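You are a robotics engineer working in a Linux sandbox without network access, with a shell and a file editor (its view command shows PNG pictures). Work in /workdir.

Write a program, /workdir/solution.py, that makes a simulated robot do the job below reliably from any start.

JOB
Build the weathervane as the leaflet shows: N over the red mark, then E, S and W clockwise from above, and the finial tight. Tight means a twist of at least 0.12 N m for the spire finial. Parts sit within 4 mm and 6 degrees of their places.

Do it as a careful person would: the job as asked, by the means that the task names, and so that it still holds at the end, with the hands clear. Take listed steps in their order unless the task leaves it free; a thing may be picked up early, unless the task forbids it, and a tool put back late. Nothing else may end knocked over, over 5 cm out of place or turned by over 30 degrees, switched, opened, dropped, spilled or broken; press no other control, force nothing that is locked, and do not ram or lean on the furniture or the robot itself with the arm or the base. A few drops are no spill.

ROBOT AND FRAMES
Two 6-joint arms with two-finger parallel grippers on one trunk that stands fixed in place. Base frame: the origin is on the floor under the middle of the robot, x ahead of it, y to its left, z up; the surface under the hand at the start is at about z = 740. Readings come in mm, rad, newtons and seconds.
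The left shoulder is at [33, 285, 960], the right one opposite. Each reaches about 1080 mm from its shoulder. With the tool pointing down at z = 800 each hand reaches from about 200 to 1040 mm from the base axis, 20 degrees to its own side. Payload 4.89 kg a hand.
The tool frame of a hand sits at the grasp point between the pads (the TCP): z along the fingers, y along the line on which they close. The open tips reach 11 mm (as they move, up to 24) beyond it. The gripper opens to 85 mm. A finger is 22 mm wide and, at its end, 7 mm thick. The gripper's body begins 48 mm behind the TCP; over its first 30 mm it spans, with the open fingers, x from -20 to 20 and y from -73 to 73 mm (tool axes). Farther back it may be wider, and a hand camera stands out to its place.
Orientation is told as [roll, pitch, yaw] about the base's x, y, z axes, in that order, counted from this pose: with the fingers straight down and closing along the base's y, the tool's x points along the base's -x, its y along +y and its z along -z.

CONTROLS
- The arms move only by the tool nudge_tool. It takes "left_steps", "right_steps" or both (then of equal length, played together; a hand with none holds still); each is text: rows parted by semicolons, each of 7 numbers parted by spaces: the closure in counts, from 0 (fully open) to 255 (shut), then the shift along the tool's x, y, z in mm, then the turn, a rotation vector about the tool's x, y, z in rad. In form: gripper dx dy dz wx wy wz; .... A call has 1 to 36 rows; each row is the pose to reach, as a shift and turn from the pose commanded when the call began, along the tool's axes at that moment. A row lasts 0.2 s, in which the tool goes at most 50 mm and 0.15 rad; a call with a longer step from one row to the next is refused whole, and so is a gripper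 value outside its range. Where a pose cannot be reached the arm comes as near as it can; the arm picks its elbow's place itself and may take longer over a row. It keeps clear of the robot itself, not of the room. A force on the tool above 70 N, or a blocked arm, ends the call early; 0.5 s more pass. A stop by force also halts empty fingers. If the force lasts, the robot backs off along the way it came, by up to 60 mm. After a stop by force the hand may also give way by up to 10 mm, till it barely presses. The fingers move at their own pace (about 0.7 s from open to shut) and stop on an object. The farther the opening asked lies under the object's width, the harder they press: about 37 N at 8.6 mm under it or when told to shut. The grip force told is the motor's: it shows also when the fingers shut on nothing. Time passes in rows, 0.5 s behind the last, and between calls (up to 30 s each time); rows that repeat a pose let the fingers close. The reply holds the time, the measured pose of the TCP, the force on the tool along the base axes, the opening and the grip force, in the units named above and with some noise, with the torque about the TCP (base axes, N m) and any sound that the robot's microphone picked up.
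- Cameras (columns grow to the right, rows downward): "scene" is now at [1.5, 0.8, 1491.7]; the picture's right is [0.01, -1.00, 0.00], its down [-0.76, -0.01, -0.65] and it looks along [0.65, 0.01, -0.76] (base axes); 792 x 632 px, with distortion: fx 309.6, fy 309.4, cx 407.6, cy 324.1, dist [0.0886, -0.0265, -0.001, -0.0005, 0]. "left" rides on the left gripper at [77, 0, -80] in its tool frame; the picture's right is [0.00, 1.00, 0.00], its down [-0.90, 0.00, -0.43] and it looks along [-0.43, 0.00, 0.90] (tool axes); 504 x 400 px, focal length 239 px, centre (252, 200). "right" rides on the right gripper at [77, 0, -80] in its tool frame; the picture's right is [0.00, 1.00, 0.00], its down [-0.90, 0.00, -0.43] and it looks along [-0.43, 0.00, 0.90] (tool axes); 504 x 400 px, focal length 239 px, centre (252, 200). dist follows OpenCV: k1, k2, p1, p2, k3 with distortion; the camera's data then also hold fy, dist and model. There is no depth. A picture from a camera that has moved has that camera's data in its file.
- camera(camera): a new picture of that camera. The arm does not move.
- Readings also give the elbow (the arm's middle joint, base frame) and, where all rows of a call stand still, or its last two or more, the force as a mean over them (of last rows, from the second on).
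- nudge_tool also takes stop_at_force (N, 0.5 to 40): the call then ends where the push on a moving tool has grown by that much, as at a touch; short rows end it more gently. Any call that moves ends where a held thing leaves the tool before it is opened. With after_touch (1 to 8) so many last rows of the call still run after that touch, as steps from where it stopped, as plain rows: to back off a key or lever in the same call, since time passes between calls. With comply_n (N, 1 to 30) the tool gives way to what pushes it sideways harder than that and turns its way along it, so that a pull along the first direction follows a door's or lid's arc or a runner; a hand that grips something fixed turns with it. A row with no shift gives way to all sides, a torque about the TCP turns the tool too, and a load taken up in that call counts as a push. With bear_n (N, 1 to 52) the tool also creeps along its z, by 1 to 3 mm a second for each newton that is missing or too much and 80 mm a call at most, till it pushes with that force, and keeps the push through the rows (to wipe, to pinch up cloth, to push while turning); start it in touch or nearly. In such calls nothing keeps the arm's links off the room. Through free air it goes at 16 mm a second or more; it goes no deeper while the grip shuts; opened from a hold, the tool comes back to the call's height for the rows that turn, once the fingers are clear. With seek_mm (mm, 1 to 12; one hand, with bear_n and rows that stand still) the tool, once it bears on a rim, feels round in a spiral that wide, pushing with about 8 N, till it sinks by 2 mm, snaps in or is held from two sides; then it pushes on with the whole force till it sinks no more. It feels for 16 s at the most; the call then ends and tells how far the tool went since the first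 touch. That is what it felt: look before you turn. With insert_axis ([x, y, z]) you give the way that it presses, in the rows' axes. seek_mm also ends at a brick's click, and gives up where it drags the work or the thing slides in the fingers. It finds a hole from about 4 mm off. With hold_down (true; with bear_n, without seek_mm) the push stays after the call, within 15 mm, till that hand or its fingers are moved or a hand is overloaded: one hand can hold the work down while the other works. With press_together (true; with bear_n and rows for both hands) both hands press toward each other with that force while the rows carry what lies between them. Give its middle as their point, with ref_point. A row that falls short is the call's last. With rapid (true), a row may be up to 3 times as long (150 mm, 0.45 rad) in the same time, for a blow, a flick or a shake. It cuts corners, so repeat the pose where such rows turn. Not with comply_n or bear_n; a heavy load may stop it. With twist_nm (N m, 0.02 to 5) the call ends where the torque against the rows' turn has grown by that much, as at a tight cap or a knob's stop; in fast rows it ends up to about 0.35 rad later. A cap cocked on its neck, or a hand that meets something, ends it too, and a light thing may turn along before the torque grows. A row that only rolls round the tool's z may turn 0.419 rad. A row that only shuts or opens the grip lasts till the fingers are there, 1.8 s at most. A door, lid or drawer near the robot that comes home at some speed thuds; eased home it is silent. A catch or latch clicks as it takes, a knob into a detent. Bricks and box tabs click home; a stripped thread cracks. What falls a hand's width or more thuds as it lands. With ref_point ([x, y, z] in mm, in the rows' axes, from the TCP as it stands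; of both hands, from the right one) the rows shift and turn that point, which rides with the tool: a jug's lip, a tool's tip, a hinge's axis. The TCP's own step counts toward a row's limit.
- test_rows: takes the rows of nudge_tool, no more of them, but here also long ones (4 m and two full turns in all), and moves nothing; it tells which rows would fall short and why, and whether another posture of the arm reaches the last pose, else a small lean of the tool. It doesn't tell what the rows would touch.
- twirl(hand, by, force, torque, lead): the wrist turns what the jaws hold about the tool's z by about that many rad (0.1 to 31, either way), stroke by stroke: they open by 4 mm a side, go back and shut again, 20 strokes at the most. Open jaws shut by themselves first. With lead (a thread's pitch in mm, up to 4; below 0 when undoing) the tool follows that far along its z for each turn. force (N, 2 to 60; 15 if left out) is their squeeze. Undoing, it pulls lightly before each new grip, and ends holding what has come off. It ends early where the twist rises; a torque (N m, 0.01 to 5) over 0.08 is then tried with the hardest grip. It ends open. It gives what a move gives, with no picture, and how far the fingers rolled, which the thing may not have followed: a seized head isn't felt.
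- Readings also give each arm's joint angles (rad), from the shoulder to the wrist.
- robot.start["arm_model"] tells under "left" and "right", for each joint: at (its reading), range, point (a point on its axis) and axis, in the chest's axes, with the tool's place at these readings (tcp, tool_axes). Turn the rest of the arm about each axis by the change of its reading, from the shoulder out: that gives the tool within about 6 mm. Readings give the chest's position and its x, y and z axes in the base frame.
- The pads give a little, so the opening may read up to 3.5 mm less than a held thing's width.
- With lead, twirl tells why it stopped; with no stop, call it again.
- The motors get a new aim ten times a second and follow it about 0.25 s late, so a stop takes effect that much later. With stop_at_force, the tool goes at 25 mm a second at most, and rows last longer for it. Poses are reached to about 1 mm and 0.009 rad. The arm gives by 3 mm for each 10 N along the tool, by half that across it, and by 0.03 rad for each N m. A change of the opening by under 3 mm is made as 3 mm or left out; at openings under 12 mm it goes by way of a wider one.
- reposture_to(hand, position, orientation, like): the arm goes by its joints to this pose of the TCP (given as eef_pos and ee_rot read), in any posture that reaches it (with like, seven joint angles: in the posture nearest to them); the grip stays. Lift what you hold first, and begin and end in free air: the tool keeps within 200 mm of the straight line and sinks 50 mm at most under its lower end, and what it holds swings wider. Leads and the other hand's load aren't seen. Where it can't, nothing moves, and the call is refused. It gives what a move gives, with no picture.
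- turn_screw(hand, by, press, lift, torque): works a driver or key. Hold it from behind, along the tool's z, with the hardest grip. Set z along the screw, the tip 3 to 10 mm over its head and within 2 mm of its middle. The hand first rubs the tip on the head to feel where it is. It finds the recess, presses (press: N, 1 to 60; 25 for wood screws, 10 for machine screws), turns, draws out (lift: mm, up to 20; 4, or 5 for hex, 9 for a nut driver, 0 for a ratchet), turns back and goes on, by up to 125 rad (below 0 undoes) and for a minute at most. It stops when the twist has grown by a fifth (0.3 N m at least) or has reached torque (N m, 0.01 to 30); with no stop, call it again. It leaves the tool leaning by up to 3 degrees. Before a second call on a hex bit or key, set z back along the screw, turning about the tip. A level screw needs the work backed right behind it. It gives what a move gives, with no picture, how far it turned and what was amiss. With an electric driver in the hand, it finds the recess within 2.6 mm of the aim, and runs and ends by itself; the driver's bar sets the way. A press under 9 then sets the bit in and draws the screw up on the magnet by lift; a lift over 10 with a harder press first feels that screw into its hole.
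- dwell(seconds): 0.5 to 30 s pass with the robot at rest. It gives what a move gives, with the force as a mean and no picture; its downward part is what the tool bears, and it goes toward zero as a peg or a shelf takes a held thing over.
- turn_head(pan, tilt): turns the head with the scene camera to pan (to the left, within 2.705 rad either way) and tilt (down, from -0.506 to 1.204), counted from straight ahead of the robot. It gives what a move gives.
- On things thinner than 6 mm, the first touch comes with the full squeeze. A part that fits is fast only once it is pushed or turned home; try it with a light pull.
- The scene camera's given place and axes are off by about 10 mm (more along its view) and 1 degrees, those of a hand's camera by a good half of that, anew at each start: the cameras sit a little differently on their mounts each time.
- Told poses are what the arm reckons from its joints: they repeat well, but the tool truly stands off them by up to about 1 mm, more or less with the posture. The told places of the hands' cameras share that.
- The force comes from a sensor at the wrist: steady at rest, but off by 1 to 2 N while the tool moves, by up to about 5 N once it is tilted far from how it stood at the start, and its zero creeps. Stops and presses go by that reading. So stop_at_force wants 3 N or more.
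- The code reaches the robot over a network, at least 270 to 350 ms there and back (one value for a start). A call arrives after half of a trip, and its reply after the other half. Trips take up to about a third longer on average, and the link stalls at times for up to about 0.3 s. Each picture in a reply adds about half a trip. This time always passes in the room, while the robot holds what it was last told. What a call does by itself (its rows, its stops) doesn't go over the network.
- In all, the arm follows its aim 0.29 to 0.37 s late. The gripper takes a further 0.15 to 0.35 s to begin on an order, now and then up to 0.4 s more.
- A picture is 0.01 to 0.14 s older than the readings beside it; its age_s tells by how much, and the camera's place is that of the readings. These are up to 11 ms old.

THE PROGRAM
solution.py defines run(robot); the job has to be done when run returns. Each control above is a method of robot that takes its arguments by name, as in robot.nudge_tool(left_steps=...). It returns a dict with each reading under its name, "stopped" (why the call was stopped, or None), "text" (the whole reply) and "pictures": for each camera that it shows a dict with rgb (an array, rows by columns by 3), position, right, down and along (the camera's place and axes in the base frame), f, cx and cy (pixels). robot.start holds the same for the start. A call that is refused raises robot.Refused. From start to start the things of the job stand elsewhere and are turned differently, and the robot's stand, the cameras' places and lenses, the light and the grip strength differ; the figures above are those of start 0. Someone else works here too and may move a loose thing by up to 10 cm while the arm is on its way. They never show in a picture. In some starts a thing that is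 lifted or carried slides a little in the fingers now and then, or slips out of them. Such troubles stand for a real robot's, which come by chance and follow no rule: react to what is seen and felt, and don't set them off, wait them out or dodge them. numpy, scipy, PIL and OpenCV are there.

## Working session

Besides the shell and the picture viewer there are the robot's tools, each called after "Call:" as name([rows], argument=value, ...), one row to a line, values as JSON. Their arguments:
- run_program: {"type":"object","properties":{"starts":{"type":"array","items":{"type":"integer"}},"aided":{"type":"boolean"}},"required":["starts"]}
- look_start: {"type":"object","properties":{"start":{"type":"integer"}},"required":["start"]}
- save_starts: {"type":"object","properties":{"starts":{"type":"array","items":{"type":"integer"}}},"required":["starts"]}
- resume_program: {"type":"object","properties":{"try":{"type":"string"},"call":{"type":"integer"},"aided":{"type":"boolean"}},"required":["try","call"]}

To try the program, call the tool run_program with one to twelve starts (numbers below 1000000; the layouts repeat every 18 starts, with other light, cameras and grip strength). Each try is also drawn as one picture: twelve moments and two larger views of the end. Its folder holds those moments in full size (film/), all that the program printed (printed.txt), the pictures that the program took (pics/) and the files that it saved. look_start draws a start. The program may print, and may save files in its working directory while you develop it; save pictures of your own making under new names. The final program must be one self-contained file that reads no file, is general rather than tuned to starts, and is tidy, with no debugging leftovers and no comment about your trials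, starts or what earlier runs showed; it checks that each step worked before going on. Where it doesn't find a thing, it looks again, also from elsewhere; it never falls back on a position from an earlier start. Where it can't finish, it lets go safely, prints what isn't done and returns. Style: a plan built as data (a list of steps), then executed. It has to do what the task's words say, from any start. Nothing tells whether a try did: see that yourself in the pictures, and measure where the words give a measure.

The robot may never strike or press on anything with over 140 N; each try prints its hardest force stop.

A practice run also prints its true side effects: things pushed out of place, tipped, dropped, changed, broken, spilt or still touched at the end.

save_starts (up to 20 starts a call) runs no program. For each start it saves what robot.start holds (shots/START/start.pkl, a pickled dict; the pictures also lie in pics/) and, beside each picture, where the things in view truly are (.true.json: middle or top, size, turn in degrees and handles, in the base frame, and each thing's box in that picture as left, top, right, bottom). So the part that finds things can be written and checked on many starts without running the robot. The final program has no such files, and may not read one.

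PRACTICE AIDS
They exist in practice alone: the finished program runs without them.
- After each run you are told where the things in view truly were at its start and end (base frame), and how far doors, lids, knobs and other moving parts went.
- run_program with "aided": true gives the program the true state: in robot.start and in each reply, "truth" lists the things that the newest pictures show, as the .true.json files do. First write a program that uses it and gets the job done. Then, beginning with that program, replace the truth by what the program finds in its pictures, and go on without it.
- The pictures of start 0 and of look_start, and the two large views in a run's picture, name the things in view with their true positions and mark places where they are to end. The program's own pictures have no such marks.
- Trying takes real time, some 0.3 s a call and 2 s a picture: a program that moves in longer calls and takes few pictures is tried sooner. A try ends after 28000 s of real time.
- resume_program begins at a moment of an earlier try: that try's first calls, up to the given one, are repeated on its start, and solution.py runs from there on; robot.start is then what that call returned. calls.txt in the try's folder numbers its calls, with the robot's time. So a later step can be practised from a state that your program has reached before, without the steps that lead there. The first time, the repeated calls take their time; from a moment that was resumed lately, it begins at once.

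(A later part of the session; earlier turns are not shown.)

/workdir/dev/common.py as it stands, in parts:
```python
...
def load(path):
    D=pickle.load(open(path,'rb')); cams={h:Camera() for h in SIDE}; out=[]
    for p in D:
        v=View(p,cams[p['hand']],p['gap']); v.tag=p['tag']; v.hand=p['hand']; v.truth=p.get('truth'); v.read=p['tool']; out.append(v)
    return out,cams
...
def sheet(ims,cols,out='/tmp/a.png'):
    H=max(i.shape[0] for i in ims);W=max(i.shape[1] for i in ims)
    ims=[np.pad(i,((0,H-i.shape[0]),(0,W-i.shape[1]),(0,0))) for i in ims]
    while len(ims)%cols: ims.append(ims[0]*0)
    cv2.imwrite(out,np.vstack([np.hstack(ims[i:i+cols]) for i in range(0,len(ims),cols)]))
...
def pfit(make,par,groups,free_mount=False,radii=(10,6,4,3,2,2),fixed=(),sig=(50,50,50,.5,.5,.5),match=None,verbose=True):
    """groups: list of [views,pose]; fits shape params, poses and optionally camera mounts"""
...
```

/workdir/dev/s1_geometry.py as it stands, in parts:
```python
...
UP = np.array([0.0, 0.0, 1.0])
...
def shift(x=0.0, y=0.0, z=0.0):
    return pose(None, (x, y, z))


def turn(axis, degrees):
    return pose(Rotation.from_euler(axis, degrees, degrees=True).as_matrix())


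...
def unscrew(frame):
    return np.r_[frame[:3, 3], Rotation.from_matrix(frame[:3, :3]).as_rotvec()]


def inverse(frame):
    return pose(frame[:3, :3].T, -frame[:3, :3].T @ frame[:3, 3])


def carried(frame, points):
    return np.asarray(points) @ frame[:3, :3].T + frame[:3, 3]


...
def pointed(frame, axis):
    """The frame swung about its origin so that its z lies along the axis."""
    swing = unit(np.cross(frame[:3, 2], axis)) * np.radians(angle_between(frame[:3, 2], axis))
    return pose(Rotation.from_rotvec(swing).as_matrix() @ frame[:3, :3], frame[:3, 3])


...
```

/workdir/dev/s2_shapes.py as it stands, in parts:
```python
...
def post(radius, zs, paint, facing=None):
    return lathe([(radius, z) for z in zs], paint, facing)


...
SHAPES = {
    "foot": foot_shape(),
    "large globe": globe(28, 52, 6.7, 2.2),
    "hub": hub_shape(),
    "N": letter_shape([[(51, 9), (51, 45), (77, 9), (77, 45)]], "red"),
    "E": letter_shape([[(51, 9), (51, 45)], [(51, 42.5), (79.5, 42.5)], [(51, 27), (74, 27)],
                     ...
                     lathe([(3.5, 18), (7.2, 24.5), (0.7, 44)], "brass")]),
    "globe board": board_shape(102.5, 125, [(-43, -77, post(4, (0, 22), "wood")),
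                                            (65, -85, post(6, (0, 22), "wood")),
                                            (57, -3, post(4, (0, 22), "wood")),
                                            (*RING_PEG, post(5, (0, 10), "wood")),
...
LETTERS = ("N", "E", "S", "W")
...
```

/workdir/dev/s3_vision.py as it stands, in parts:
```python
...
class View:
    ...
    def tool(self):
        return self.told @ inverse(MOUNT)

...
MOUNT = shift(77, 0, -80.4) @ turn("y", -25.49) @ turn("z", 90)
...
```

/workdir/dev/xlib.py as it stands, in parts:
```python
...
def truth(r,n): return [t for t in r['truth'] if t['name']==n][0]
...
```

```bash
cd /workdir/dev; cat s4_arm.py; cat common.py; cat e3.py
```

```text
# ---------------------------------------------------------------- arms

SIDE = {"left": 1, "right": -1}
CRUISE = 1075.0
FULL_GAP = 85.0


def arm_skeleton(hand, tool):
    """The wrist roll in rad and balls (x, y, z, radius) that cover the arm; None if out of reach."""
    side = SIDE[hand]
    base = np.array([60.0, 420.0 * side, 960.0])
    pointing = tool[:3, 2]
    wrist = tool[:3, 3] - 242 * pointing
    radius = np.linalg.norm((wrist - base)[:2])
    if radius < 200:
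        return None
    swing = np.radians(heading(wrist - base)) + side * np.arcsin(134 / radius)
    ahead = np.array([np.cos(swing), np.sin(swing), 0.0])
    across = np.cross(UP, ahead)
    link = np.cross(pointing, across)
    if np.linalg.norm(link) < 0.3:
        return None
    link = unit(link)
    knuckle = wrist - 100 * link
    out, high = (knuckle - base) @ ahead, knuckle[2] - base[2]
    span = np.hypot(out, high)
    if not 220 < span < 808:
        return None
    rise = np.arctan2(high, out) + np.arccos((425 ** 2 + span ** 2 - 392 ** 2) / (850 * span))
    level = np.cross(link, pointing)
    roll = np.arctan2(np.cross(level, tool[:3, 1]) @ pointing, level @ tool[:3, 1])
    if abs(roll) > 2.9:
        return None
    inward = -side * across
    elbow = base + 425 * (np.cos(rise) * ahead + np.sin(rise) * UP)
    links = ((base + 138 * inward, elbow + 138 * inward, 70, 8),
             (elbow + 150 * inward, elbow, 70, 4),
             (elbow, knuckle - 127 * inward, 52, 10),
             (knuckle - 140 * inward, knuckle, 52, 5),
             (knuckle - 15 * link, wrist, 52, 4),
             (wrist - 15 * pointing, wrist + 95 * pointing, 48, 4))
    return roll, np.vstack([np.c_[np.linspace(a, b, n), np.full(n, r)] for a, b, r, n in links])


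def tip_reach(gap):
    """How far the finger tips stand beyond the TCP at this opening."""
    return 24 - 13 * min(1.0, max(gap, 0.0) / FULL_GAP) ** 2.4


def hand_boxes(gap):
    """Boxes (low corner, high corner) that cover the hand, in the tool frame."""
    tip, half = tip_reach(gap), gap / 2
    boxes = [((-20, -27, -64), (20, 27, -48)), ((-20, -43, -110), (20, 43, -62)),
             ((-38, -38, -150), (38, 38, -100)), ((-53, -19, -122), (-27, 19, -81)),
             ((62, -13, -114), (92, 13, -81)), ((35, -6, -125), (66, 6, -98))]
    finger = [((-11, half, tip - 38), (11, half + 7.5, tip)),
              ((-8, half, tip - 44), (8, half + 15, tip - 5)),
              ((-16, half + 1, tip - 58), (16, half + 20, tip - 36)),
              ((-16, half + 10, tip - 62), (16, half + 33, tip - 42)),
              ((-20, 8 + half / 3, -95), (20, 60 + half / 3, tip - 56))]
    boxes += finger + [((a[0], -b[1], a[2]), (b[0], -a[1], b[2])) for a, b in finger]
    return np.array(boxes, float)


def box_corners(boxes):
    picks = np.array(list(product((0, 1), repeat=3)))
    return boxes[:, picks, np.arange(3)]


class Obstacles:
    """Points on the surfaces that a hand has to keep clear of, and the other arm."""

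    def __init__(self, points, other_arm):
        self.points = points
        self.tree = cKDTree(points)
        self.other_arm = other_arm

    def to_boxes(self, frame, boxes):
        """The distance from boxes to the nearest thing or the table, up to 40 mm."""
        corners = box_corners(boxes).reshape(-1, 3)
        least = min(40.0, carried(frame, corners)[:, 2].min() - TABLE)
        local = carried(inverse(frame), self.points)
        local = local[((local > corners.min(0) - 40) & (local < corners.max(0) + 40)).all(1)]
        if len(local):
            outside = np.maximum(np.maximum(boxes[:, :1] - local, local - boxes[:, 1:]), 0)
            least = min(least, np.sqrt((outside ** 2).sum(2).min()))
        return least

    def to_arm(self, hand, tool):
        """The arm's clearance less a margin; below zero also where it cannot reach."""
        skeleton = arm_skeleton(hand, tool)
        if skeleton is None:
            return -1.0
        balls = skeleton[1]
        things = np.minimum(self.tree.query(balls[:, :3])[0], balls[:, 2] - TABLE) - balls[:, 3]
        balls = np.vstack([balls, hand_balls(tool)])
        apart = np.linalg.norm(balls[:, None, :3] - self.other_arm[:, :3], axis=2)
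        return min(things.min() - 8, (apart - balls[:, 3:] - self.other_arm[:, 3]).min() - 15)

    def clearance(self, hand, tools, gap, load=None):
        """The least clearance over some tool poses; load is (pose in the tool, boxes)."""
        least = 40.0
        for tool in tools:
            least = min(least, self.to_arm(hand, tool))
            if least > 0:
                least = min(least, self.to_boxes(tool, hand_boxes(gap)))
            if least > 0 and load is not None:
                least = min(least, self.to_boxes(tool @ load[0], load[1]))
            if least <= 0:
                break
        return least


def hand_balls(tool):
    return np.c_[carried(tool, [(0, 0, -45), (20, 0, -100)]), (80, 80)]


def route(hand, start, goal, step=45.0):
    """Poses along a straight line, turning the way round that the wrist allows; None if none does."""
    swing = unscrew(pose(goal[:3, :3] @ start[:3, :3].T))[3:]
    for spin in (0, -np.sign(swing[2]) * 2 * np.pi):
        def at(share):
            rotation = Rotation.from_rotvec(spin * share * UP) * Rotation.from_rotvec(swing * share)
            return pose(rotation.as_matrix() @ start[:3, :3], start[:3, 3] + share * (goal - start)[:3, 3])
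        fastest = max(difference(at(s), at(s + 0.05))[1] for s in np.arange(0, 1, 0.05)) * 20
        count = max(1, int(np.ceil(max(difference(start, goal)[0] / step, fastest / 7.8))))
        poses = [at((i + 1) / count) for i in range(count)]
        skeletons = [arm_skeleton(hand, p) for p in poses]
        if all(skeletons) and np.all(np.abs(np.diff([s[0] for s in skeletons])) < 1):
            return poses
    return None


class Arm:
    """One arm: its readings and its elementary moves."""

    def __init__(self, robot, hand):
        self.robot = robot
        self.hand = hand
        self.readings = robot.start
        self.aim = self.tool
        self.closure = 0

    @property
    def tool(self):
        rotation = Rotation.from_euler("xyz", self.readings[self.hand + "_ee_rot"]).as_matrix()
        return pose(rotation, self.readings[self.hand + "_eef_pos"]) @ turn("y", 180)

    @property
    def gap(self):
        return self.readings[self.hand + "_finger_gap"]

    @property
    def force(self):
        return np.array(self.readings[self.hand + "_wrist_force"])

    @property
    def balls(self):
        skeleton = arm_skeleton(self.hand, self.tool)
        return np.vstack([hand_balls(self.tool)] + ([skeleton[1]] if skeleton else []))

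    def play(self, poses, **options):
        """Runs through the poses; returns why the arm was stopped, or None."""
        while poses:
            steps = [unscrew(inverse(self.aim) @ p) for p in poses[:20]]
            rows = "; ".join(" ".join([str(self.closure)] + [f"{v:.5f}" for v in s]) for s in steps)
            self.readings = self.robot.nudge_tool(**{self.hand + "_steps": rows}, **options)
            self.aim, poses = poses[len(steps) - 1], poses[len(steps):]
            off, askew = difference(self.aim, self.tool)
            if self.readings["stopped"] or off > 6 or askew > 3:
                self.aim = self.tool
                return self.readings["stopped"] or "the arm fell short"
        return None

    def line(self, goal, step=45.0, **options):
        distance, angle = difference(self.aim, goal)
        count = max(1, int(np.ceil(max(distance / step, angle / 7.8))))
        return self.play([between(self.aim, goal, (i + 1) / count) for i in range(count)], **options)

    def set_gap(self, gap):
        self.closure = int(np.clip(round(255 * (1 - gap / FULL_GAP)), 0, 255))
        self.play([self.aim])


import pickle,sys,os
D_='/workdir/dev/'
exec(''.join(open(D_+f).read() for f in ('s1_geometry.py','s2_shapes.py','s3_vision.py','s4_arm.py')))
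np.set_printoptions(precision=2,suppress=True,linewidth=170)
def load(path):
    D=pickle.load(open(path,'rb')); cams={h:Camera() for h in SIDE}; out=[]
    for p in D:
        v=View(p,cams[p['hand']],p['gap']); v.tag=p['tag']; v.hand=p['hand']; v.truth=p.get('truth'); v.read=p['tool']; out.append(v)
    return out,cams
def overlay(v,scene,sc=4,crop=None,pad=12,size=None,draw=True):
    Os=[outline(v,s,f,[x for x in scene if x[0] is not s],1.0) for s,f in scene]; Os=[o for o in Os if o]
    P=np.vstack([o.pixels for o in Os]) if Os else np.array([[252,200.]])
    if crop is None:
        c=(P.min(0)+P.max(0))/2; r=(P.max(0)-P.min(0)).max()/2+pad; crop=np.r_[c-r,c+r]
    if size: sc=size/(crop[2]-crop[0])
    W,H=int(round((crop[2]-crop[0])*sc)),int(round((crop[3]-crop[1])*sc))
    M=np.array([[-sc,0,crop[2]*sc],[0,-sc,crop[3]*sc]],float)
    im=cv2.warpAffine(v.rgb[:,:,::-1].copy(),M,(W,H),flags=cv2.INTER_CUBIC)
    if draw:
      for q in P@M[:,:2].T+M[:,2]: cv2.circle(im,(int(round(q[0])),int(round(q[1]))),0 if sc<3 else 1,(255,255,0),-1)
    return im
def sheet(ims,cols,out='/tmp/a.png'):
    H=max(i.shape[0] for i in ims);W=max(i.shape[1] for i in ims)
    ims=[np.pad(i,((0,H-i.shape[0]),(0,W-i.shape[1]),(0,0))) for i in ims]
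    while len(ims)%cols: ims.append(ims[0]*0)
    cv2.imwrite(out,np.vstack([np.hstack(ims[i:i+cols]) for i in range(0,len(ims),cols)]))
def grad_match(v,o,R):
    s=np.arange(-R-1,R+1.01,0.5); c=sample(v.smooth,o.pixels[:,None]+o.normals[:,None]*s[:,None])
    d=c[:,2:]-c[:,:-2]; dm=d.mean(2,keepdims=True); g=np.sqrt((dm[...,0]**2+4*((d-dm)**2).sum(2))); s=s[1:-1]
    k=1+(g*np.exp(-(s/R)**2/1.5))[:,1:-1].argmax(1); i=np.arange(len(k))
    for _ in range(2): k=np.clip(k+(g[i,k+1]>g[i,k])*1-(g[i,k-1]>g[i,k])*1,1,len(s)-2)
    a,b,cc=g[i,k-1],g[i,k],g[i,k+1]
    return s[k]+0.25*np.clip((a-cc)/np.minimum(a-2*b+cc,-1e-6),-2,2), np.clip(b/8,0,1)**2
def pfit(make,par,groups,free_mount=False,radii=(10,6,4,3,2,2),fixed=(),sig=(50,50,50,.5,.5,.5),match=None,verbose=True):
    """groups: list of [views,pose]; fits shape params, poses and optionally camera mounts"""
    names=[k for k in par if k not in fixed]; par=dict(par); par0=dict(par)
    cams=list({id(v.camera):v.camera for g in groups for v in g[0]}.values()) if free_mount else []
    n=len(names)+6*len(groups)+6*len(cams); g0=[g[1].copy() for g in groups]
    for R in radii:
        sh=make(par); dsh=[make({**par,k:par[k]+0.01}) for k in names]; Js=[];rs=[];ws=[]
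        for gi,g in enumerate(groups):
            for v in g[0]:
                o=outline(v,sh,g[1],g[2] if len(g)>2 else ())
                if not o: continue
                r,w=(match or grad_match)(v,o,R); Tc=inverse(v.frame)@g[1]; X=carried(Tc,o.points)
                gc=np.c_[o.normals,-(o.normals*X[:,:2]).sum(1)/X[:,2]]*v.focal/X[:,2:]; go=gc@Tc[:3,:3]
                J=np.zeros((len(r),n)); j=len(names)+6*gi; J[:,j:j+6]=np.c_[go,np.cross(o.points,go)]
                for ki,d in enumerate(dsh):
                    off=np.r_[0,np.cumsum([len(s.points) for s in d.solids])][o.where[:,0].astype(int)]
                    P=d.points[off+o.where[:,1].astype(int)]*o.where[:,3:]+d.points[off+o.where[:,2].astype(int)]*(1-o.where[:,3:])
                    J[:,ki]=((P-o.points)*go).sum(1)*100
                if cams: j=len(names)+6*len(groups)+6*cams.index(v.camera); J[:,j:j+6]=-np.c_[gc,np.cross(X,gc)]
                Js.append(J);rs.append(r);ws.append(w)
        J,r,w=np.vstack(Js),np.concatenate(rs),np.concatenate(ws)
        pr=np.r_[[1/1.0]*len(names),list(1/np.array(sig))*len(groups),[1/5,1/5,1/5,100,100,100]*len(cams)]
        cur=np.concatenate([[par[k]-par0[k] for k in names]]+[unscrew(inverse(a)@g[1]) for a,g in zip(g0,groups)]+[unscrew(c.correction) for c in cams])
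        d=np.zeros(n)
        for _ in range(6):
            W=w/(1+((r-J@d)/(R/4))**2); d=np.linalg.solve(J.T@(J*W[:,None])+np.diag(pr**2),J.T@(W*r)-pr**2*cur)
        if R<=4:
            for ki,k in enumerate(names): par[k]+=d[ki]
        for gi,g in enumerate(groups): j=len(names)+6*gi; g[1]=g[1]@screw(d[j:j+6])
        for ci,c in enumerate(cams): j=len(names)+6*len(groups)+6*ci; c.correction=c.correction@screw(d[j:j+6])
    e=(r-J@d)[w>0.5]
    if verbose: print('n',len(e),'mad %.2f'%(1.48*np.median(abs(e))),'inl %.2f'%np.mean(abs(e)<1),{k:round(float(x),2) for k,x in par.items()})
    return par
def tpose(t,cz,cx=0): return shift(*t['centre'])@turn('z',t['yaw'])@shift(-cx,0,-cz)
def loadcal(s):
    V,cams=load(f'/workdir/runs/005_start{s}/data.pkl'); cal=pickle.load(open('/tmp/cal1.pkl','rb'))[s]
    for h in cams: cams[h].correction=cal[h]
    for v in V: v.told[:3,3]+=v.read[:3,3]-v.tool[:3,3]
    return V
def rectify(v,frame,xs,zs,sc,grid=10):
    X,Z=np.meshgrid(np.arange(xs[0],xs[1],1/sc),np.arange(zs[1],zs[0],-1/sc))
    im=sample(v.rgb[:,:,::-1].copy(),v.pixels(carried(frame,np.stack([X,X*0,Z],-1))))
    for x in range(-200,201,grid):
        for z in range(-200,201,grid): cv2.circle(im,(int((x-xs[0])*sc),int((zs[1]-z)*sc)),3 if x%50==0 and z%50==0 else 1,(255,255,0),-1)
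    return im
import pickle
def boxpts(t):
    s=np.array(t['size'])/2; g=[np.linspace(-a,a,int(a/3)+2) for a in s]
    P=np.array(np.meshgrid(*g)).reshape(3,-1).T; P=P[(np.abs(P)>s-1e-6).any(1)]
    if 'foot' in t['name']: P=np.vstack([P[P[:,2]<-60],[[0,0,z] for z in range(-60,112,3)]])
    if 'leaflet' in t['name']: P=np.array([[x,y*(0.7-0.0)-0 if 0 else -96+ (z+132)/265*134*k+192*(1-k)-(1-k)*(z+132)/265*58,z] for x in range(-210,211,10) for z in range(-132,134,8) for k in (0,1) for y in (0,)])
    return carried(shift(*t['centre'])@turn('z',t['yaw']),P)
def view_pose(target,dist,facing,slant,dip=12):
    T=tool_pose((0,0,0),facing,slant); d=np.radians(dip)
    return shift(*(np.array(target)-carried(T,np.array([77,0,-80.4])+dist*np.array([-np.sin(d),0,np.cos(d)]))))@T
def run(robot):
    np.set_printoptions(precision=1,suppress=True)
    A={h:Arm(robot,h) for h in SIDE}; TT={t['name']:t for t in robot.start['truth']}; out=[]
    def obst(h): return Obstacles(np.vstack([boxpts(t) for t in TT.values()]),A['left' if h=='right' else 'right'].balls)
    def high(T): T=T.copy(); T[2,3]=max(T[2,3],CRUISE); return T
    def plan(h,G):
        O=obst(h)
        if O.clearance(h,[G],85)<12: return None
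        for via in ([G],[high(A[h].aim),high(G),G]):
            P=[];c=A[h].aim
            for v in via:
                r=route(h,c,v)
                if r is None: P=None;break
                P+=r;c=v
            if P and O.clearance(h,P,85)>8 and max((k[:,1]+k[:,3]).max() for k in (arm_skeleton(h,q)[1] for q in P))<565: return P
    def snap(h,tag):
        r=robot.camera(camera=h); p=dict(r['pictures'][h]); TT.update({t['name']:t for t in r['truth']})
        p.update(tag=tag,hand=h,tool=A[h].tool,aim=A[h].aim,gap=A[h].gap,truth=dict(TT)); out.append(p)
    def go(h,Gs,tag=None):
        for G in Gs:
            P=plan(h,G)
            if P:
                s=A[h].play(P+P[-1:])
                if s: print(h,tag,s)
                if tag: snap(h,tag)
                return True
        print('no way',h,tag)
    def park(h): go(h,[tool_pose((430,430*SIDE[h],1100))])
    park('right');park('left')
    robot.turn_head(pan=0,tilt=0.85); pickle.dump(dict(robot.camera(camera='scene')['pictures']['scene']),open('scene.pkl','wb'))
    for h in ('left','right'):
        s=SIDE[h]
        for p,sl in (((520,330*s,1090),-12),((800,300*s,1090),-8),((680,60*s,1100),-10)): go(h,[tool_pose(p,0,sl)],'survey')
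        F=np.array(TT['weathervane foot']['centre'])
        for f,sl,d,z in ((0,0,290,790),(-85,0,290,790),(85,0,290,790),(-50*s,35,220,830),(35*s,35,220,830),(-50*s,45,170,900)):
            go(h,[view_pose([F[0],F[1],z],d,f+k,sl,20) for k in (0,15,-15,30,-30)],'foot')
        for n in (['large globe','compass hub','small globe','spire finial','nylon bearing ring','wind arrow'] if s>0 else ['north arm','east arm','south arm','west arm']):
            C=TT[n]['centre']; f0=TT[n]['yaw']+90 if s<0 else 0
            go(h,[view_pose(C,160,f0+k+(90 if s<0 else 0),sl) for sl in (0,12) for k in (0,30,-30,60,-60)],n)
            go(h,[view_pose(C,d,f0+k,35,20) for d in (135,170) for k in ((0,20,-20) if s<0 or 'arrow' in n else (-50,0,50,90))],n)
        park(h)
    pickle.dump(out,open('data.pkl','wb'))
```

View /workdir/start0/pics/000_scene.png

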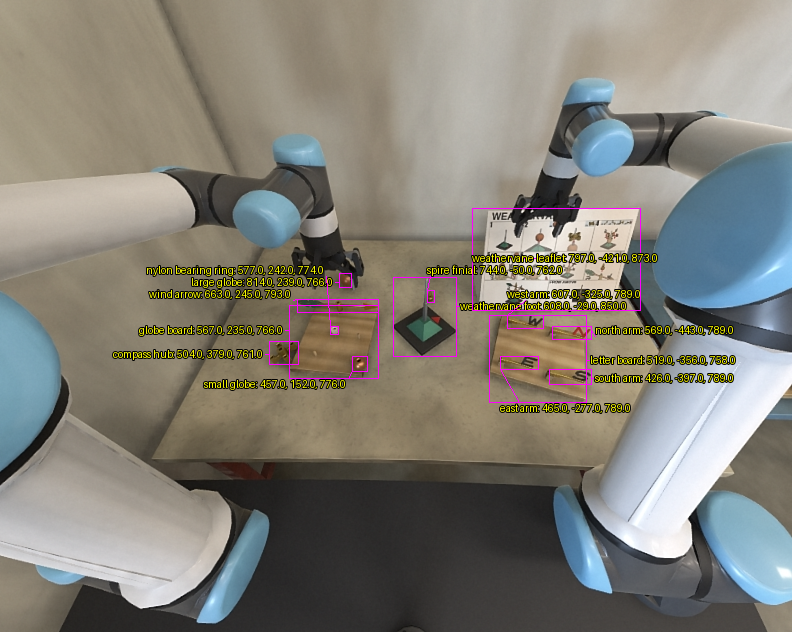

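```bash
cd /workdir/dev; cat > /tmp/v1.py <<'E'
exec(open('/workdir/dev/common.py').read())
ims=[]
for r in ['005_start0','008_start19','008_start27','008_start34']:
    V,c=load(f'/workdir/runs/{r}/data.pkl')
    print(r,[(v.hand[0],v.tag) for v in V])
    ims+= [v.rgb[::-1,::-1,::-1].copy() for v in V if v.tag=='survey'][:3]
sheet(ims,3)
E
python /tmp/v1.py; ls /workdir/runs
```

```text
005_start0 [('l', 'survey'), ('l', 'survey'), ('l', 'survey'), ('l', 'foot'), ('l', 'foot'), ('l', 'foot'), ('l', 'foot'), ('l', 'foot'), ('l', 'foot'), ('l', 'large globe'), ('l', 'large globe'), ('l', 'compass hub'), ('l', 'compass hub'), ('l', 'small globe'), ('l', 'small globe'), ('l', 'spire finial'), ('l', 'spire finial'), ('l', 'nylon bearing ring'), ('l', 'nylon bearing ring'), ('l', 'wind arrow'), ('l', 'wind arrow'), ('r', 'survey'), ('r', 'survey'), ('r', 'survey'), ('r', 'foot'), ('r', 'foot'), ('r', 'foot'), ('r', 'foot'), ('r', 'foot'), ('r', 'foot'), ('r', 'north arm'), ('r', 'north arm'), ('r', 'east arm'), ('r', 'east arm'), ('r', 'south arm'), ('r', 'west arm'), ('r', 'west arm')]
008_start19 [('l', 'survey'), ('l', 'survey'), ('l', 'survey'), ('l', 'foot'), ('l', 'foot'), ('l', 'foot'), ('l', 'foot'), ('l', 'foot'), ('l', 'foot'), ('l', 'large globe'), ('l', 'large globe'), ('l', 'compass hub'), ('l', 'compass hub'), ('l', 'small globe'), ('l', 'small globe'), ('l', 'spire finial'), ('l', 'spire finial'), ('l', 'nylon bearing ring'), ('l', 'nylon bearing ring'), ('l', 'wind arrow'), ('l', 'wind arrow'), ('r', 'survey'), ('r', 'survey'), ('r', 'survey'), ('r', 'foot'), ('r', 'foot'), ('r', 'foot'), ('r', 'foot'), ('r', 'foot'), ('r', 'foot'), ('r', 'north arm'), ('r', 'north arm'), ('r', 'east arm'), ('r', 'east arm'), ('r', 'south arm'), ('r', 'south arm'), ('r', 'west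 arm'), ('r', 'west arm')]
008_start27 [('l', 'survey'), ('l', 'survey'), ('l', 'survey'), ('l', 'foot'), ('l', 'foot'), ('l', 'foot'), ('l', 'foot'), ('l', 'foot'), ('l', 'foot'), ('l', 'large globe'), ('l', 'large globe'), ('l', 'compass hub'), ('l', 'compass hub'), ('l', 'small globe'), ('l', 'nylon bearing ring'), ('l', 'nylon bearing ring'), ('l', 'wind arrow'), ('l', 'wind arrow'), ('r', 'survey'), ('r', 'survey'), ('r', 'survey'), ('r', 'foot'), ('r', 'foot'), ('r', 'foot'), ('r', 'foot'), ('r', 'foot'), ('r', 'foot'), ('r', 'north arm'), ('r', 'north arm'), ('r', 'east arm'), ('r', 'east arm'), ('r', 'south arm'), ('r', 'south arm'), ('r', 'west arm'), ('r', 'west arm')]
008_start34 [('l', 'survey'), ('l', 'survey'), ('l', 'survey'), ('l', 'foot'), ('l', 'foot'), ('l', 'foot'), ('l', 'foot'), ('l', 'foot'), ('l', 'foot'), ('l', 'large globe'), ('l', 'compass hub'), ('l', 'compass hub'), ('l', 'small globe'), ('l', 'small globe'), ('l', 'spire finial'), ('l', 'nylon bearing ring'), ('l', 'nylon bearing ring'), ('l', 'wind arrow'), ('l', 'wind arrow'), ('r', 'survey'), ('r', 'survey'), ('r', 'survey'), ('r', 'foot'), ('r', 'foot'), ('r', 'foot'), ('r', 'foot'), ('r', 'foot'), ('r', 'foot'), ('r', 'north arm'), ('r', 'north arm'), ('r', 'east arm'), ('r', 'east arm'), ('r', 'south arm'), ('r', 'south arm'), ('r', 'west arm'), ('r', 'west arm')]
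002_start5
003_start5
004_start5
005_start0
005_start6
006_start6
007_start6
008_start19
008_start20
008_start25
008_start27
008_start30
008_start31
008_start34
008_start35
```

View /tmp/a.png

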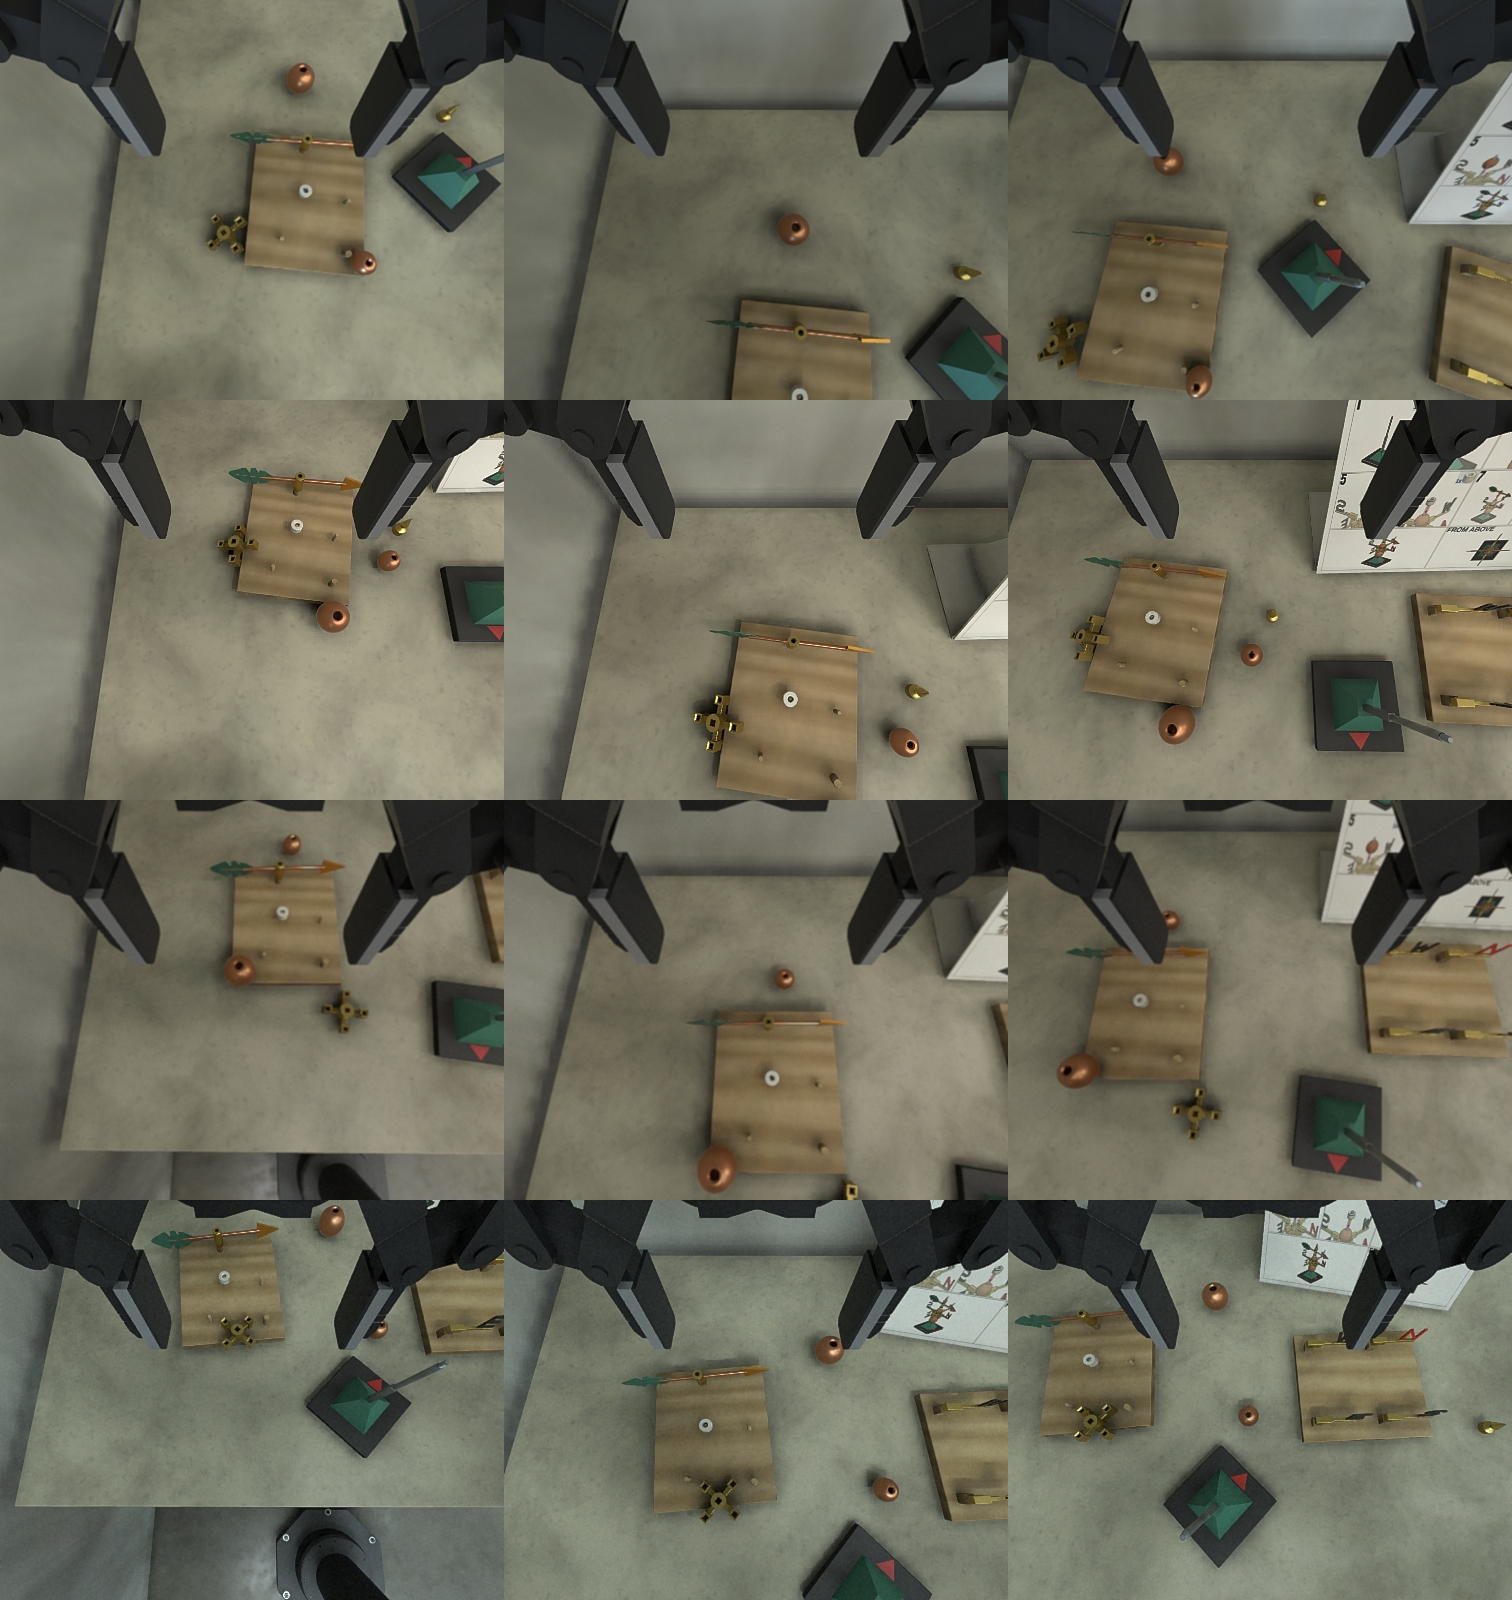

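```bash
cd /workdir/dev; python - <<'E'
import re
s=open('s2_shapes.py').read()
s=s.replace('(-43, -77, post(4, (0, 22), "wood"))','(-42, -76, post(4, (0, 20), "wood"))').replace('(65, -85, post(6, (0, 22), "wood"))','(66.5, -89, post(6, (0, 20), "wood"))').replace('(57, -3, post(4, (0, 22), "wood"))','(67, 0.5, post(4, (0, 20), "wood"))')
open('s2_shapes.py','w').write(s)
E
cp s3_vision.py old_vision.py; sed -i "s/'s3_vision.py'/'old_vision.py'/" common.py
cat > /tmp/v2.py <<'E'
exec(open('/workdir/dev/common.py').read())
import glob,time
NAMES={'foot':'weathervane foot','large globe':'large globe','hub':'compass hub','small globe':'small globe','ring':'nylon bearing ring','arrow':'wind arrow','N':'north arm','E':'east arm','S':'south arm','W':'west arm','finial':'spire finial','globe board':'globe board','letter board':'letter board','leaflet':'weathervane leaflet'}
V,c=load('/workdir/runs/008_start19/data.pkl')
for k,t in V[-1].truth.items(): print(k,t)
for r in sorted(glob.glob('/workdir/runs/00[58]_*')):
    V,c=load(r+'/data.pkl'); print(r,len(V),[round(v.focal,1) for v in (V[0],V[-1])],V[0].centre,V[-1].centre,[int(np.median(v.rgb[:,:,1])) for v in V[:12]])
E
python /tmp/v2.py
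```

```text
weathervane foot {'name': 'weathervane foot', 'centre': [558.0, -96.0, 850.0], 'size': [140.0, 140.0, 219.0], 'yaw': 180.0, 'tilt': 0, 'foot_top_z': [740.0, 959.0]}
large globe {'name': 'large globe', 'centre': [528.0, 195.0, 767.0], 'size': [56.0, 53.0, 52.0], 'yaw': 35.0, 'tilt': 6, 'foot_top_z': [737.0, 797.0]}
compass hub {'name': 'compass hub', 'centre': [664.0, 364.0, 767.0], 'size': [77.0, 77.0, 26.0], 'yaw': 81.0, 'tilt': 23, 'foot_top_z': [740.0, 795.0]}
small globe {'name': 'small globe', 'centre': [636.0, 79.0, 758.0], 'size': [40.0, 38.0, 36.0], 'yaw': 71.0, 'tilt': 0, 'foot_top_z': [740.0, 776.0]}
nylon bearing ring {'name': 'nylon bearing ring', 'centre': [698.0, 253.0, 774.0], 'size': [22.0, 21.0, 12.0], 'yaw': -97.0, 'tilt': 0, 'foot_top_z': [768.0, 780.0]}
wind arrow {'name': 'wind arrow', 'centre': [784.0, 252.0, 793.0], 'size': [260.0, 17.0, 41.0], 'yaw': -97.0, 'tilt': 2, 'foot_top_z': [767.0, 818.0]}
north arm {'name': 'north arm', 'centre': [708.0, -411.0, 789.0], 'size': [85.0, 12.0, 65.0], 'yaw': -92.0, 'tilt': 2, 'foot_top_z': [756.0, 823.0]}
east arm {'name': 'east arm', 'centre': [564.0, -279.0, 789.0], 'size': [84.0, 12.0, 64.0], 'yaw': -92.0, 'tilt': 2, 'foot_top_z': [756.0, 823.0]}
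south arm {'name': 'south arm', 'centre': [558.0, -405.0, 789.0], 'size': [85.0, 12.0, 65.0], 'yaw': -92.0, 'tilt': 2, 'foot_top_z': [756.0, 823.0]}
west arm {'name': 'west arm', 'centre': [713.0, -287.0, 789.0], 'size': [88.0, 12.0, 64.0], 'yaw': -92.0, 'tilt': 2, 'foot_top_z': [755.0, 822.0]}
spire finial {'name': 'spire finial', 'centre': [708.0, 43.0, 762.0], 'size': [23.0, 23.0, 44.0], 'yaw': 33.0, 'tilt': 0, 'foot_top_z': [740.0, 784.0]}
letter board {'name': 'letter board', 'centre': [636.0, -341.0, 758.0], 'size': [240.0, 220.0, 36.0], 'yaw': -92.0, 'tilt': 0, 'foot_top_z': [740.0, 776.0]}
weathervane leaflet {'name': 'weathervane leaflet', 'centre': [896.0, -252.0, 873.0], 'size': [420.0, 193.0, 265.0], 'yaw': -88.0, 'tilt': 0, 'foot_top_z': [740.0, 1005.0]}
globe board {'name': 'globe board', 'centre': [687.0, 247.0, 766.0], 'size': [205.0, 250.0, 52.0], 'yaw': -97.0, 'tilt': 0, 'foot_top_z': [740.0, 792.0]}
/workdir/runs/005_start0 37 [238.7, 238.7] [251.5 199.5] [251.5 199.5] [120, 100, 100, 107, 121, 114, 124, 110, 117, 99, 105, 101]
/workdir/runs/005_start6 37 [238.7, 238.7] [251.5 199.5] [251.5 199.5] [99, 97, 104, 92, 102, 111, 94, 100, 86, 78, 83, 103]
/workdir/runs/008_start19 38 [238.7, 238.7] [251.5 199.5] [251.5 199.5] [129, 122, 113, 135, 144, 130, 125, 108, 123, 127, 113, 110]
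/workdir/runs/008_start20 37 [238.7, 238.7] [251.5 199.5] [251.5 199.5] [123, 112, 132, 114, 131, 122, 128, 126, 131, 123, 136, 101]
/workdir/runs/008_start25 34 [238.7, 238.7] [251.5 199.5] [251.5 199.5] [131, 133, 142, 130, 126, 148, 128, 122, 118, 124, 121, 124]
/workdir/runs/008_start27 35 [238.7, 238.7] [251.5 199.5] [251.5 199.5] [107, 110, 106, 116, 118, 112, 120, 109, 109, 95, 94, 110]
/workdir/runs/008_start30 37 [238.7, 238.7] [251.5 199.5] [251.5 199.5] [152, 134, 134, 127, 160, 151, 144, 140, 135, 147, 136, 158]
/workdir/runs/008_start31 37 [238.7, 238.7] [251.5 199.5] [251.5 199.5] [120, 130, 119, 126, 126, 117, 136, 124, 134, 123, 106, 102]
/workdir/runs/008_start34 36 [238.7, 238.7] [251.5 199.5] [251.5 199.5] [110, 119, 124, 118, 129, 98, 119, 118, 118, 117, 113, 115]
/workdir/runs/008_start35 34 [238.7, 238.7] [251.5 199.5] [251.5 199.5] [119, 110, 112, 111, 121, 112, 107, 120, 103, 101, 131, 130]
```

```bash
cd /workdir/dev; cat > /tmp/v3.py <<'E'
exec(open('/workdir/dev/common.py').read())
import glob,time
NAMES={'foot':'weathervane foot','large globe':'large globe','hub':'compass hub','small globe':'small globe','ring':'nylon bearing ring','arrow':'wind arrow','N':'north arm','E':'east arm','S':'south arm','W':'west arm','finial':'spire finial','globe board':'globe board','letter board':'letter board','leaflet':'weathervane leaflet'}
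def truepose(n,t):
    if n=='foot': return shift(*t['centre'][:2],740)@turn('z',t['yaw'])
    if 'board' in n or n=='leaflet': return shift(*t['centre'][:2],740)@turn('z',t['yaw'])
    P=SHAPES[n].points; c=(P.min(0)+P.max(0))/2
    return shift(*t['centre'])@turn('z',t['yaw'])@turn('y',t['tilt'] if n in LETTERS else 0)@shift(*-c)
out={}
for r in sorted(glob.glob('/workdir/runs/00[58]_*')):
    V,c=load(r+'/data.pkl'); 
    print(r,[unscrew(inverse(MOUNT)@inverse(v.read)@v.told)*[1,1,1,57,57,57] for v in (V[0],V[-1])])
    for v in V: v.told[:3,3]+=v.read[:3,3]-v.tool[:3,3]
    T=V[-1].truth; P={n:truepose(n,T[k]) for n,k in NAMES.items()}
    g=[[v for v in V if v.tag=='foot'],P['foot'].copy()]
    pfit(lambda p:SHAPES['foot'],{},[g],True,(14,10,6,4,3,2,2),sig=(1,1,.01,1e-4,1e-4,.01))
    print([unscrew(c[h].correction)*[1,1,1,57,57,57] for h in c],unscrew(inverse(P['foot'])@g[1])*[1,1,1,57,57,57])
    P['foot']=g[1]
    for n,k in NAMES.items():
        vs=[v for v in V if v.tag==k]
        if n=='hub' and T[k]['tilt']>3:
            b=P['globe board']; loc=carried(inverse(b),T[k]['centre']); d=np.array([np.sign(loc[0]),0,0]) if abs(loc[0])/102>abs(loc[1])/125 else np.array([0,np.sign(loc[1]),0]); d=b[:3,:3]@d
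            a=np.radians(T[k]['tilt']); P[n]=pointed(P[n]@shift(z=13),UP*np.cos(a)+d*np.sin(a))@shift(z=-13)
        if n=='hub' and vs:
            g=[vs,P[n].copy(),[(SHAPES['globe board'],P['globe board'])]]; pfit(lambda p:SHAPES[n],{},[g],False,(4,3,2,2),sig=(1,1,1,.1,.1,.1),verbose=False); P[n]=g[1]
    out[r]=({h:c[h].correction for h in c},P)
pickle.dump(out,open('/workdir/dev/cal.pkl','wb'))
E
python /tmp/v3.py
```

```text
/workdir/runs/005_start0 [array([-0.49,  1.25,  0.14,  0.02,  0.07,  0.02]), array([ 0.63,  0.11, -0.1 ,  0.04,  0.08,  0.  ])]
n 6150 mad 0.29 inl 0.95 {}
[array([ 2.  ,  4.5 ,  6.98,  0.4 ,  0.25, -0.38]), array([ 0.29, -0.77, -4.83,  0.27,  0.08,  0.23])] [ 0.16 -0.14 -0.    0.    0.    0.59]
/workdir/runs/005_start6 [array([ 0.94, -0.55, -0.11,  0.06,  0.1 ,  0.01]), array([-1.14, -0.46,  0.32,  0.04,  0.18, -0.1 ])]
n 5436 mad 0.35 inl 0.95 {}
[array([-2.61, -2.03, -4.55, -0.23,  0.74, -0.09]), array([-8.04,  4.33, -6.8 ,  0.21,  0.27,  0.17])] [ 0.25 -0.19 -0.   -0.    0.    0.4 ]
/workdir/runs/008_start19 [array([-1.38,  0.77, -0.04,  0.15, -0.03,  0.02]), array([ 0.72,  0.77,  0.54,  0.11,  0.04, -0.08])]
n 6350 mad 0.24 inl 0.96 {}
[array([ 3.83, -4.52,  5.92, -0.15,  0.26, -0.07]), array([-2.06, -0.91, -0.17,  0.25,  0.73,  0.04])] [ 0.56  0.26 -0.    0.   -0.   -0.29]
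/workdir/runs/008_start20 [array([-0.36,  1.39,  0.27,  0.2 ,  0.02, -0.02]), array([ 0.84,  0.17,  0.19,  0.13, -0.01, -0.07])]
n 5840 mad 0.26 inl 0.96 {}
[array([-1.09,  1.26,  7.81,  0.51, -0.47, -0.15]), array([-4.47, -6.6 , -8.07, -0.48,  0.23, -0.11])] [-0.39  0.38  0.   -0.   -0.    0.17]
/workdir/runs/008_start25 [array([-0.13,  1.38,  0.4 ,  0.13,  0.04,  0.06]), array([ 0.32,  0.1 , -0.48,  0.09,  0.03,  0.05])]
n 4752 mad 0.28 inl 0.96 {}
[array([  2.24,   2.73, -10.15,  -0.75,   0.49,  -0.21]), array([-0.19,  0.98,  4.39, -0.27, -0.36, -0.25])] [ 0.05 -0.29 -0.    0.   -0.01 -0.26]
/workdir/runs/008_start27 [array([ 0.48,  1.16,  0.45, -0.04,  0.13,  0.03]), array([ 0.06, -0.45, -0.24, -0.06,  0.08,  0.02])]
n 6109 mad 0.29 inl 0.95 {}
[array([-0.24,  6.55,  6.56, -0.28,  0.13, -0.26]), array([-0.08,  5.04, -3.52, -0.37,  0.61, -0.21])] [ 0.19 -0.29 -0.   -0.    0.01  0.11]
/workdir/runs/008_start30 [array([-1.34, -0.45, -0.18,  0.17,  0.06, -0.05]), array([0.41, 0.66, 0.91, 0.04, 0.07, 0.02])]
n 6068 mad 0.30 inl 0.97 {}
[array([ 3.7 , -1.99, -1.55,  0.16, -0.28, -0.24]), array([  1.46,  -1.72, -10.61,  -0.45,  -0.29,   0.51])] [-0.54 -0.09 -0.    0.    0.01  0.02]
/workdir/runs/008_start31 [array([ 0.84, -0.68, -0.54,  0.03,  0.08, -0.12]), array([-0.72,  0.37, -0.  , -0.04,  0.13, -0.07])]
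n 6254 mad 0.49 inl 0.91 {}
[array([-2.37, -3.82, -0.18,  0.87,  0.65, -0.51]), array([-1.87, -2.69,  3.91, -0.19, -0.67, -0.28])] [ 0.62  0.04  0.    0.   -0.    0.33]
/workdir/runs/008_start34 [array([-0.4 , -1.33, -0.29,  0.01,  0.01,  0.02]), array([-0.07,  0.7 ,  0.96, -0.04, -0.09, -0.06])]
n 6194 mad 0.30 inl 0.96 {}
[array([ 0.7 , -1.22, -7.27,  0.48, -0.01, -0.03]), array([-2.09,  3.94, 11.49, -0.18,  0.12,  0.25])] [ 0.04  0.09  0.    0.   -0.01  0.44]
/workdir/runs/008_start35 [array([0.95, 0.86, 4.29, 0.14, 0.  , 0.17]), array([ 0.17, -0.86, -0.3 ,  0.04, -0.09,  0.02])]
n 4209 mad 0.29 inl 0.96 {}
[array([ -1.81,  -1.89, -14.09,   0.27,   0.17,   0.22]), array([-1.06,  6.91,  4.36, -0.23,  0.15,  0.05])] [ 0.08  0.17  0.    0.   -0.   -0.35]
```

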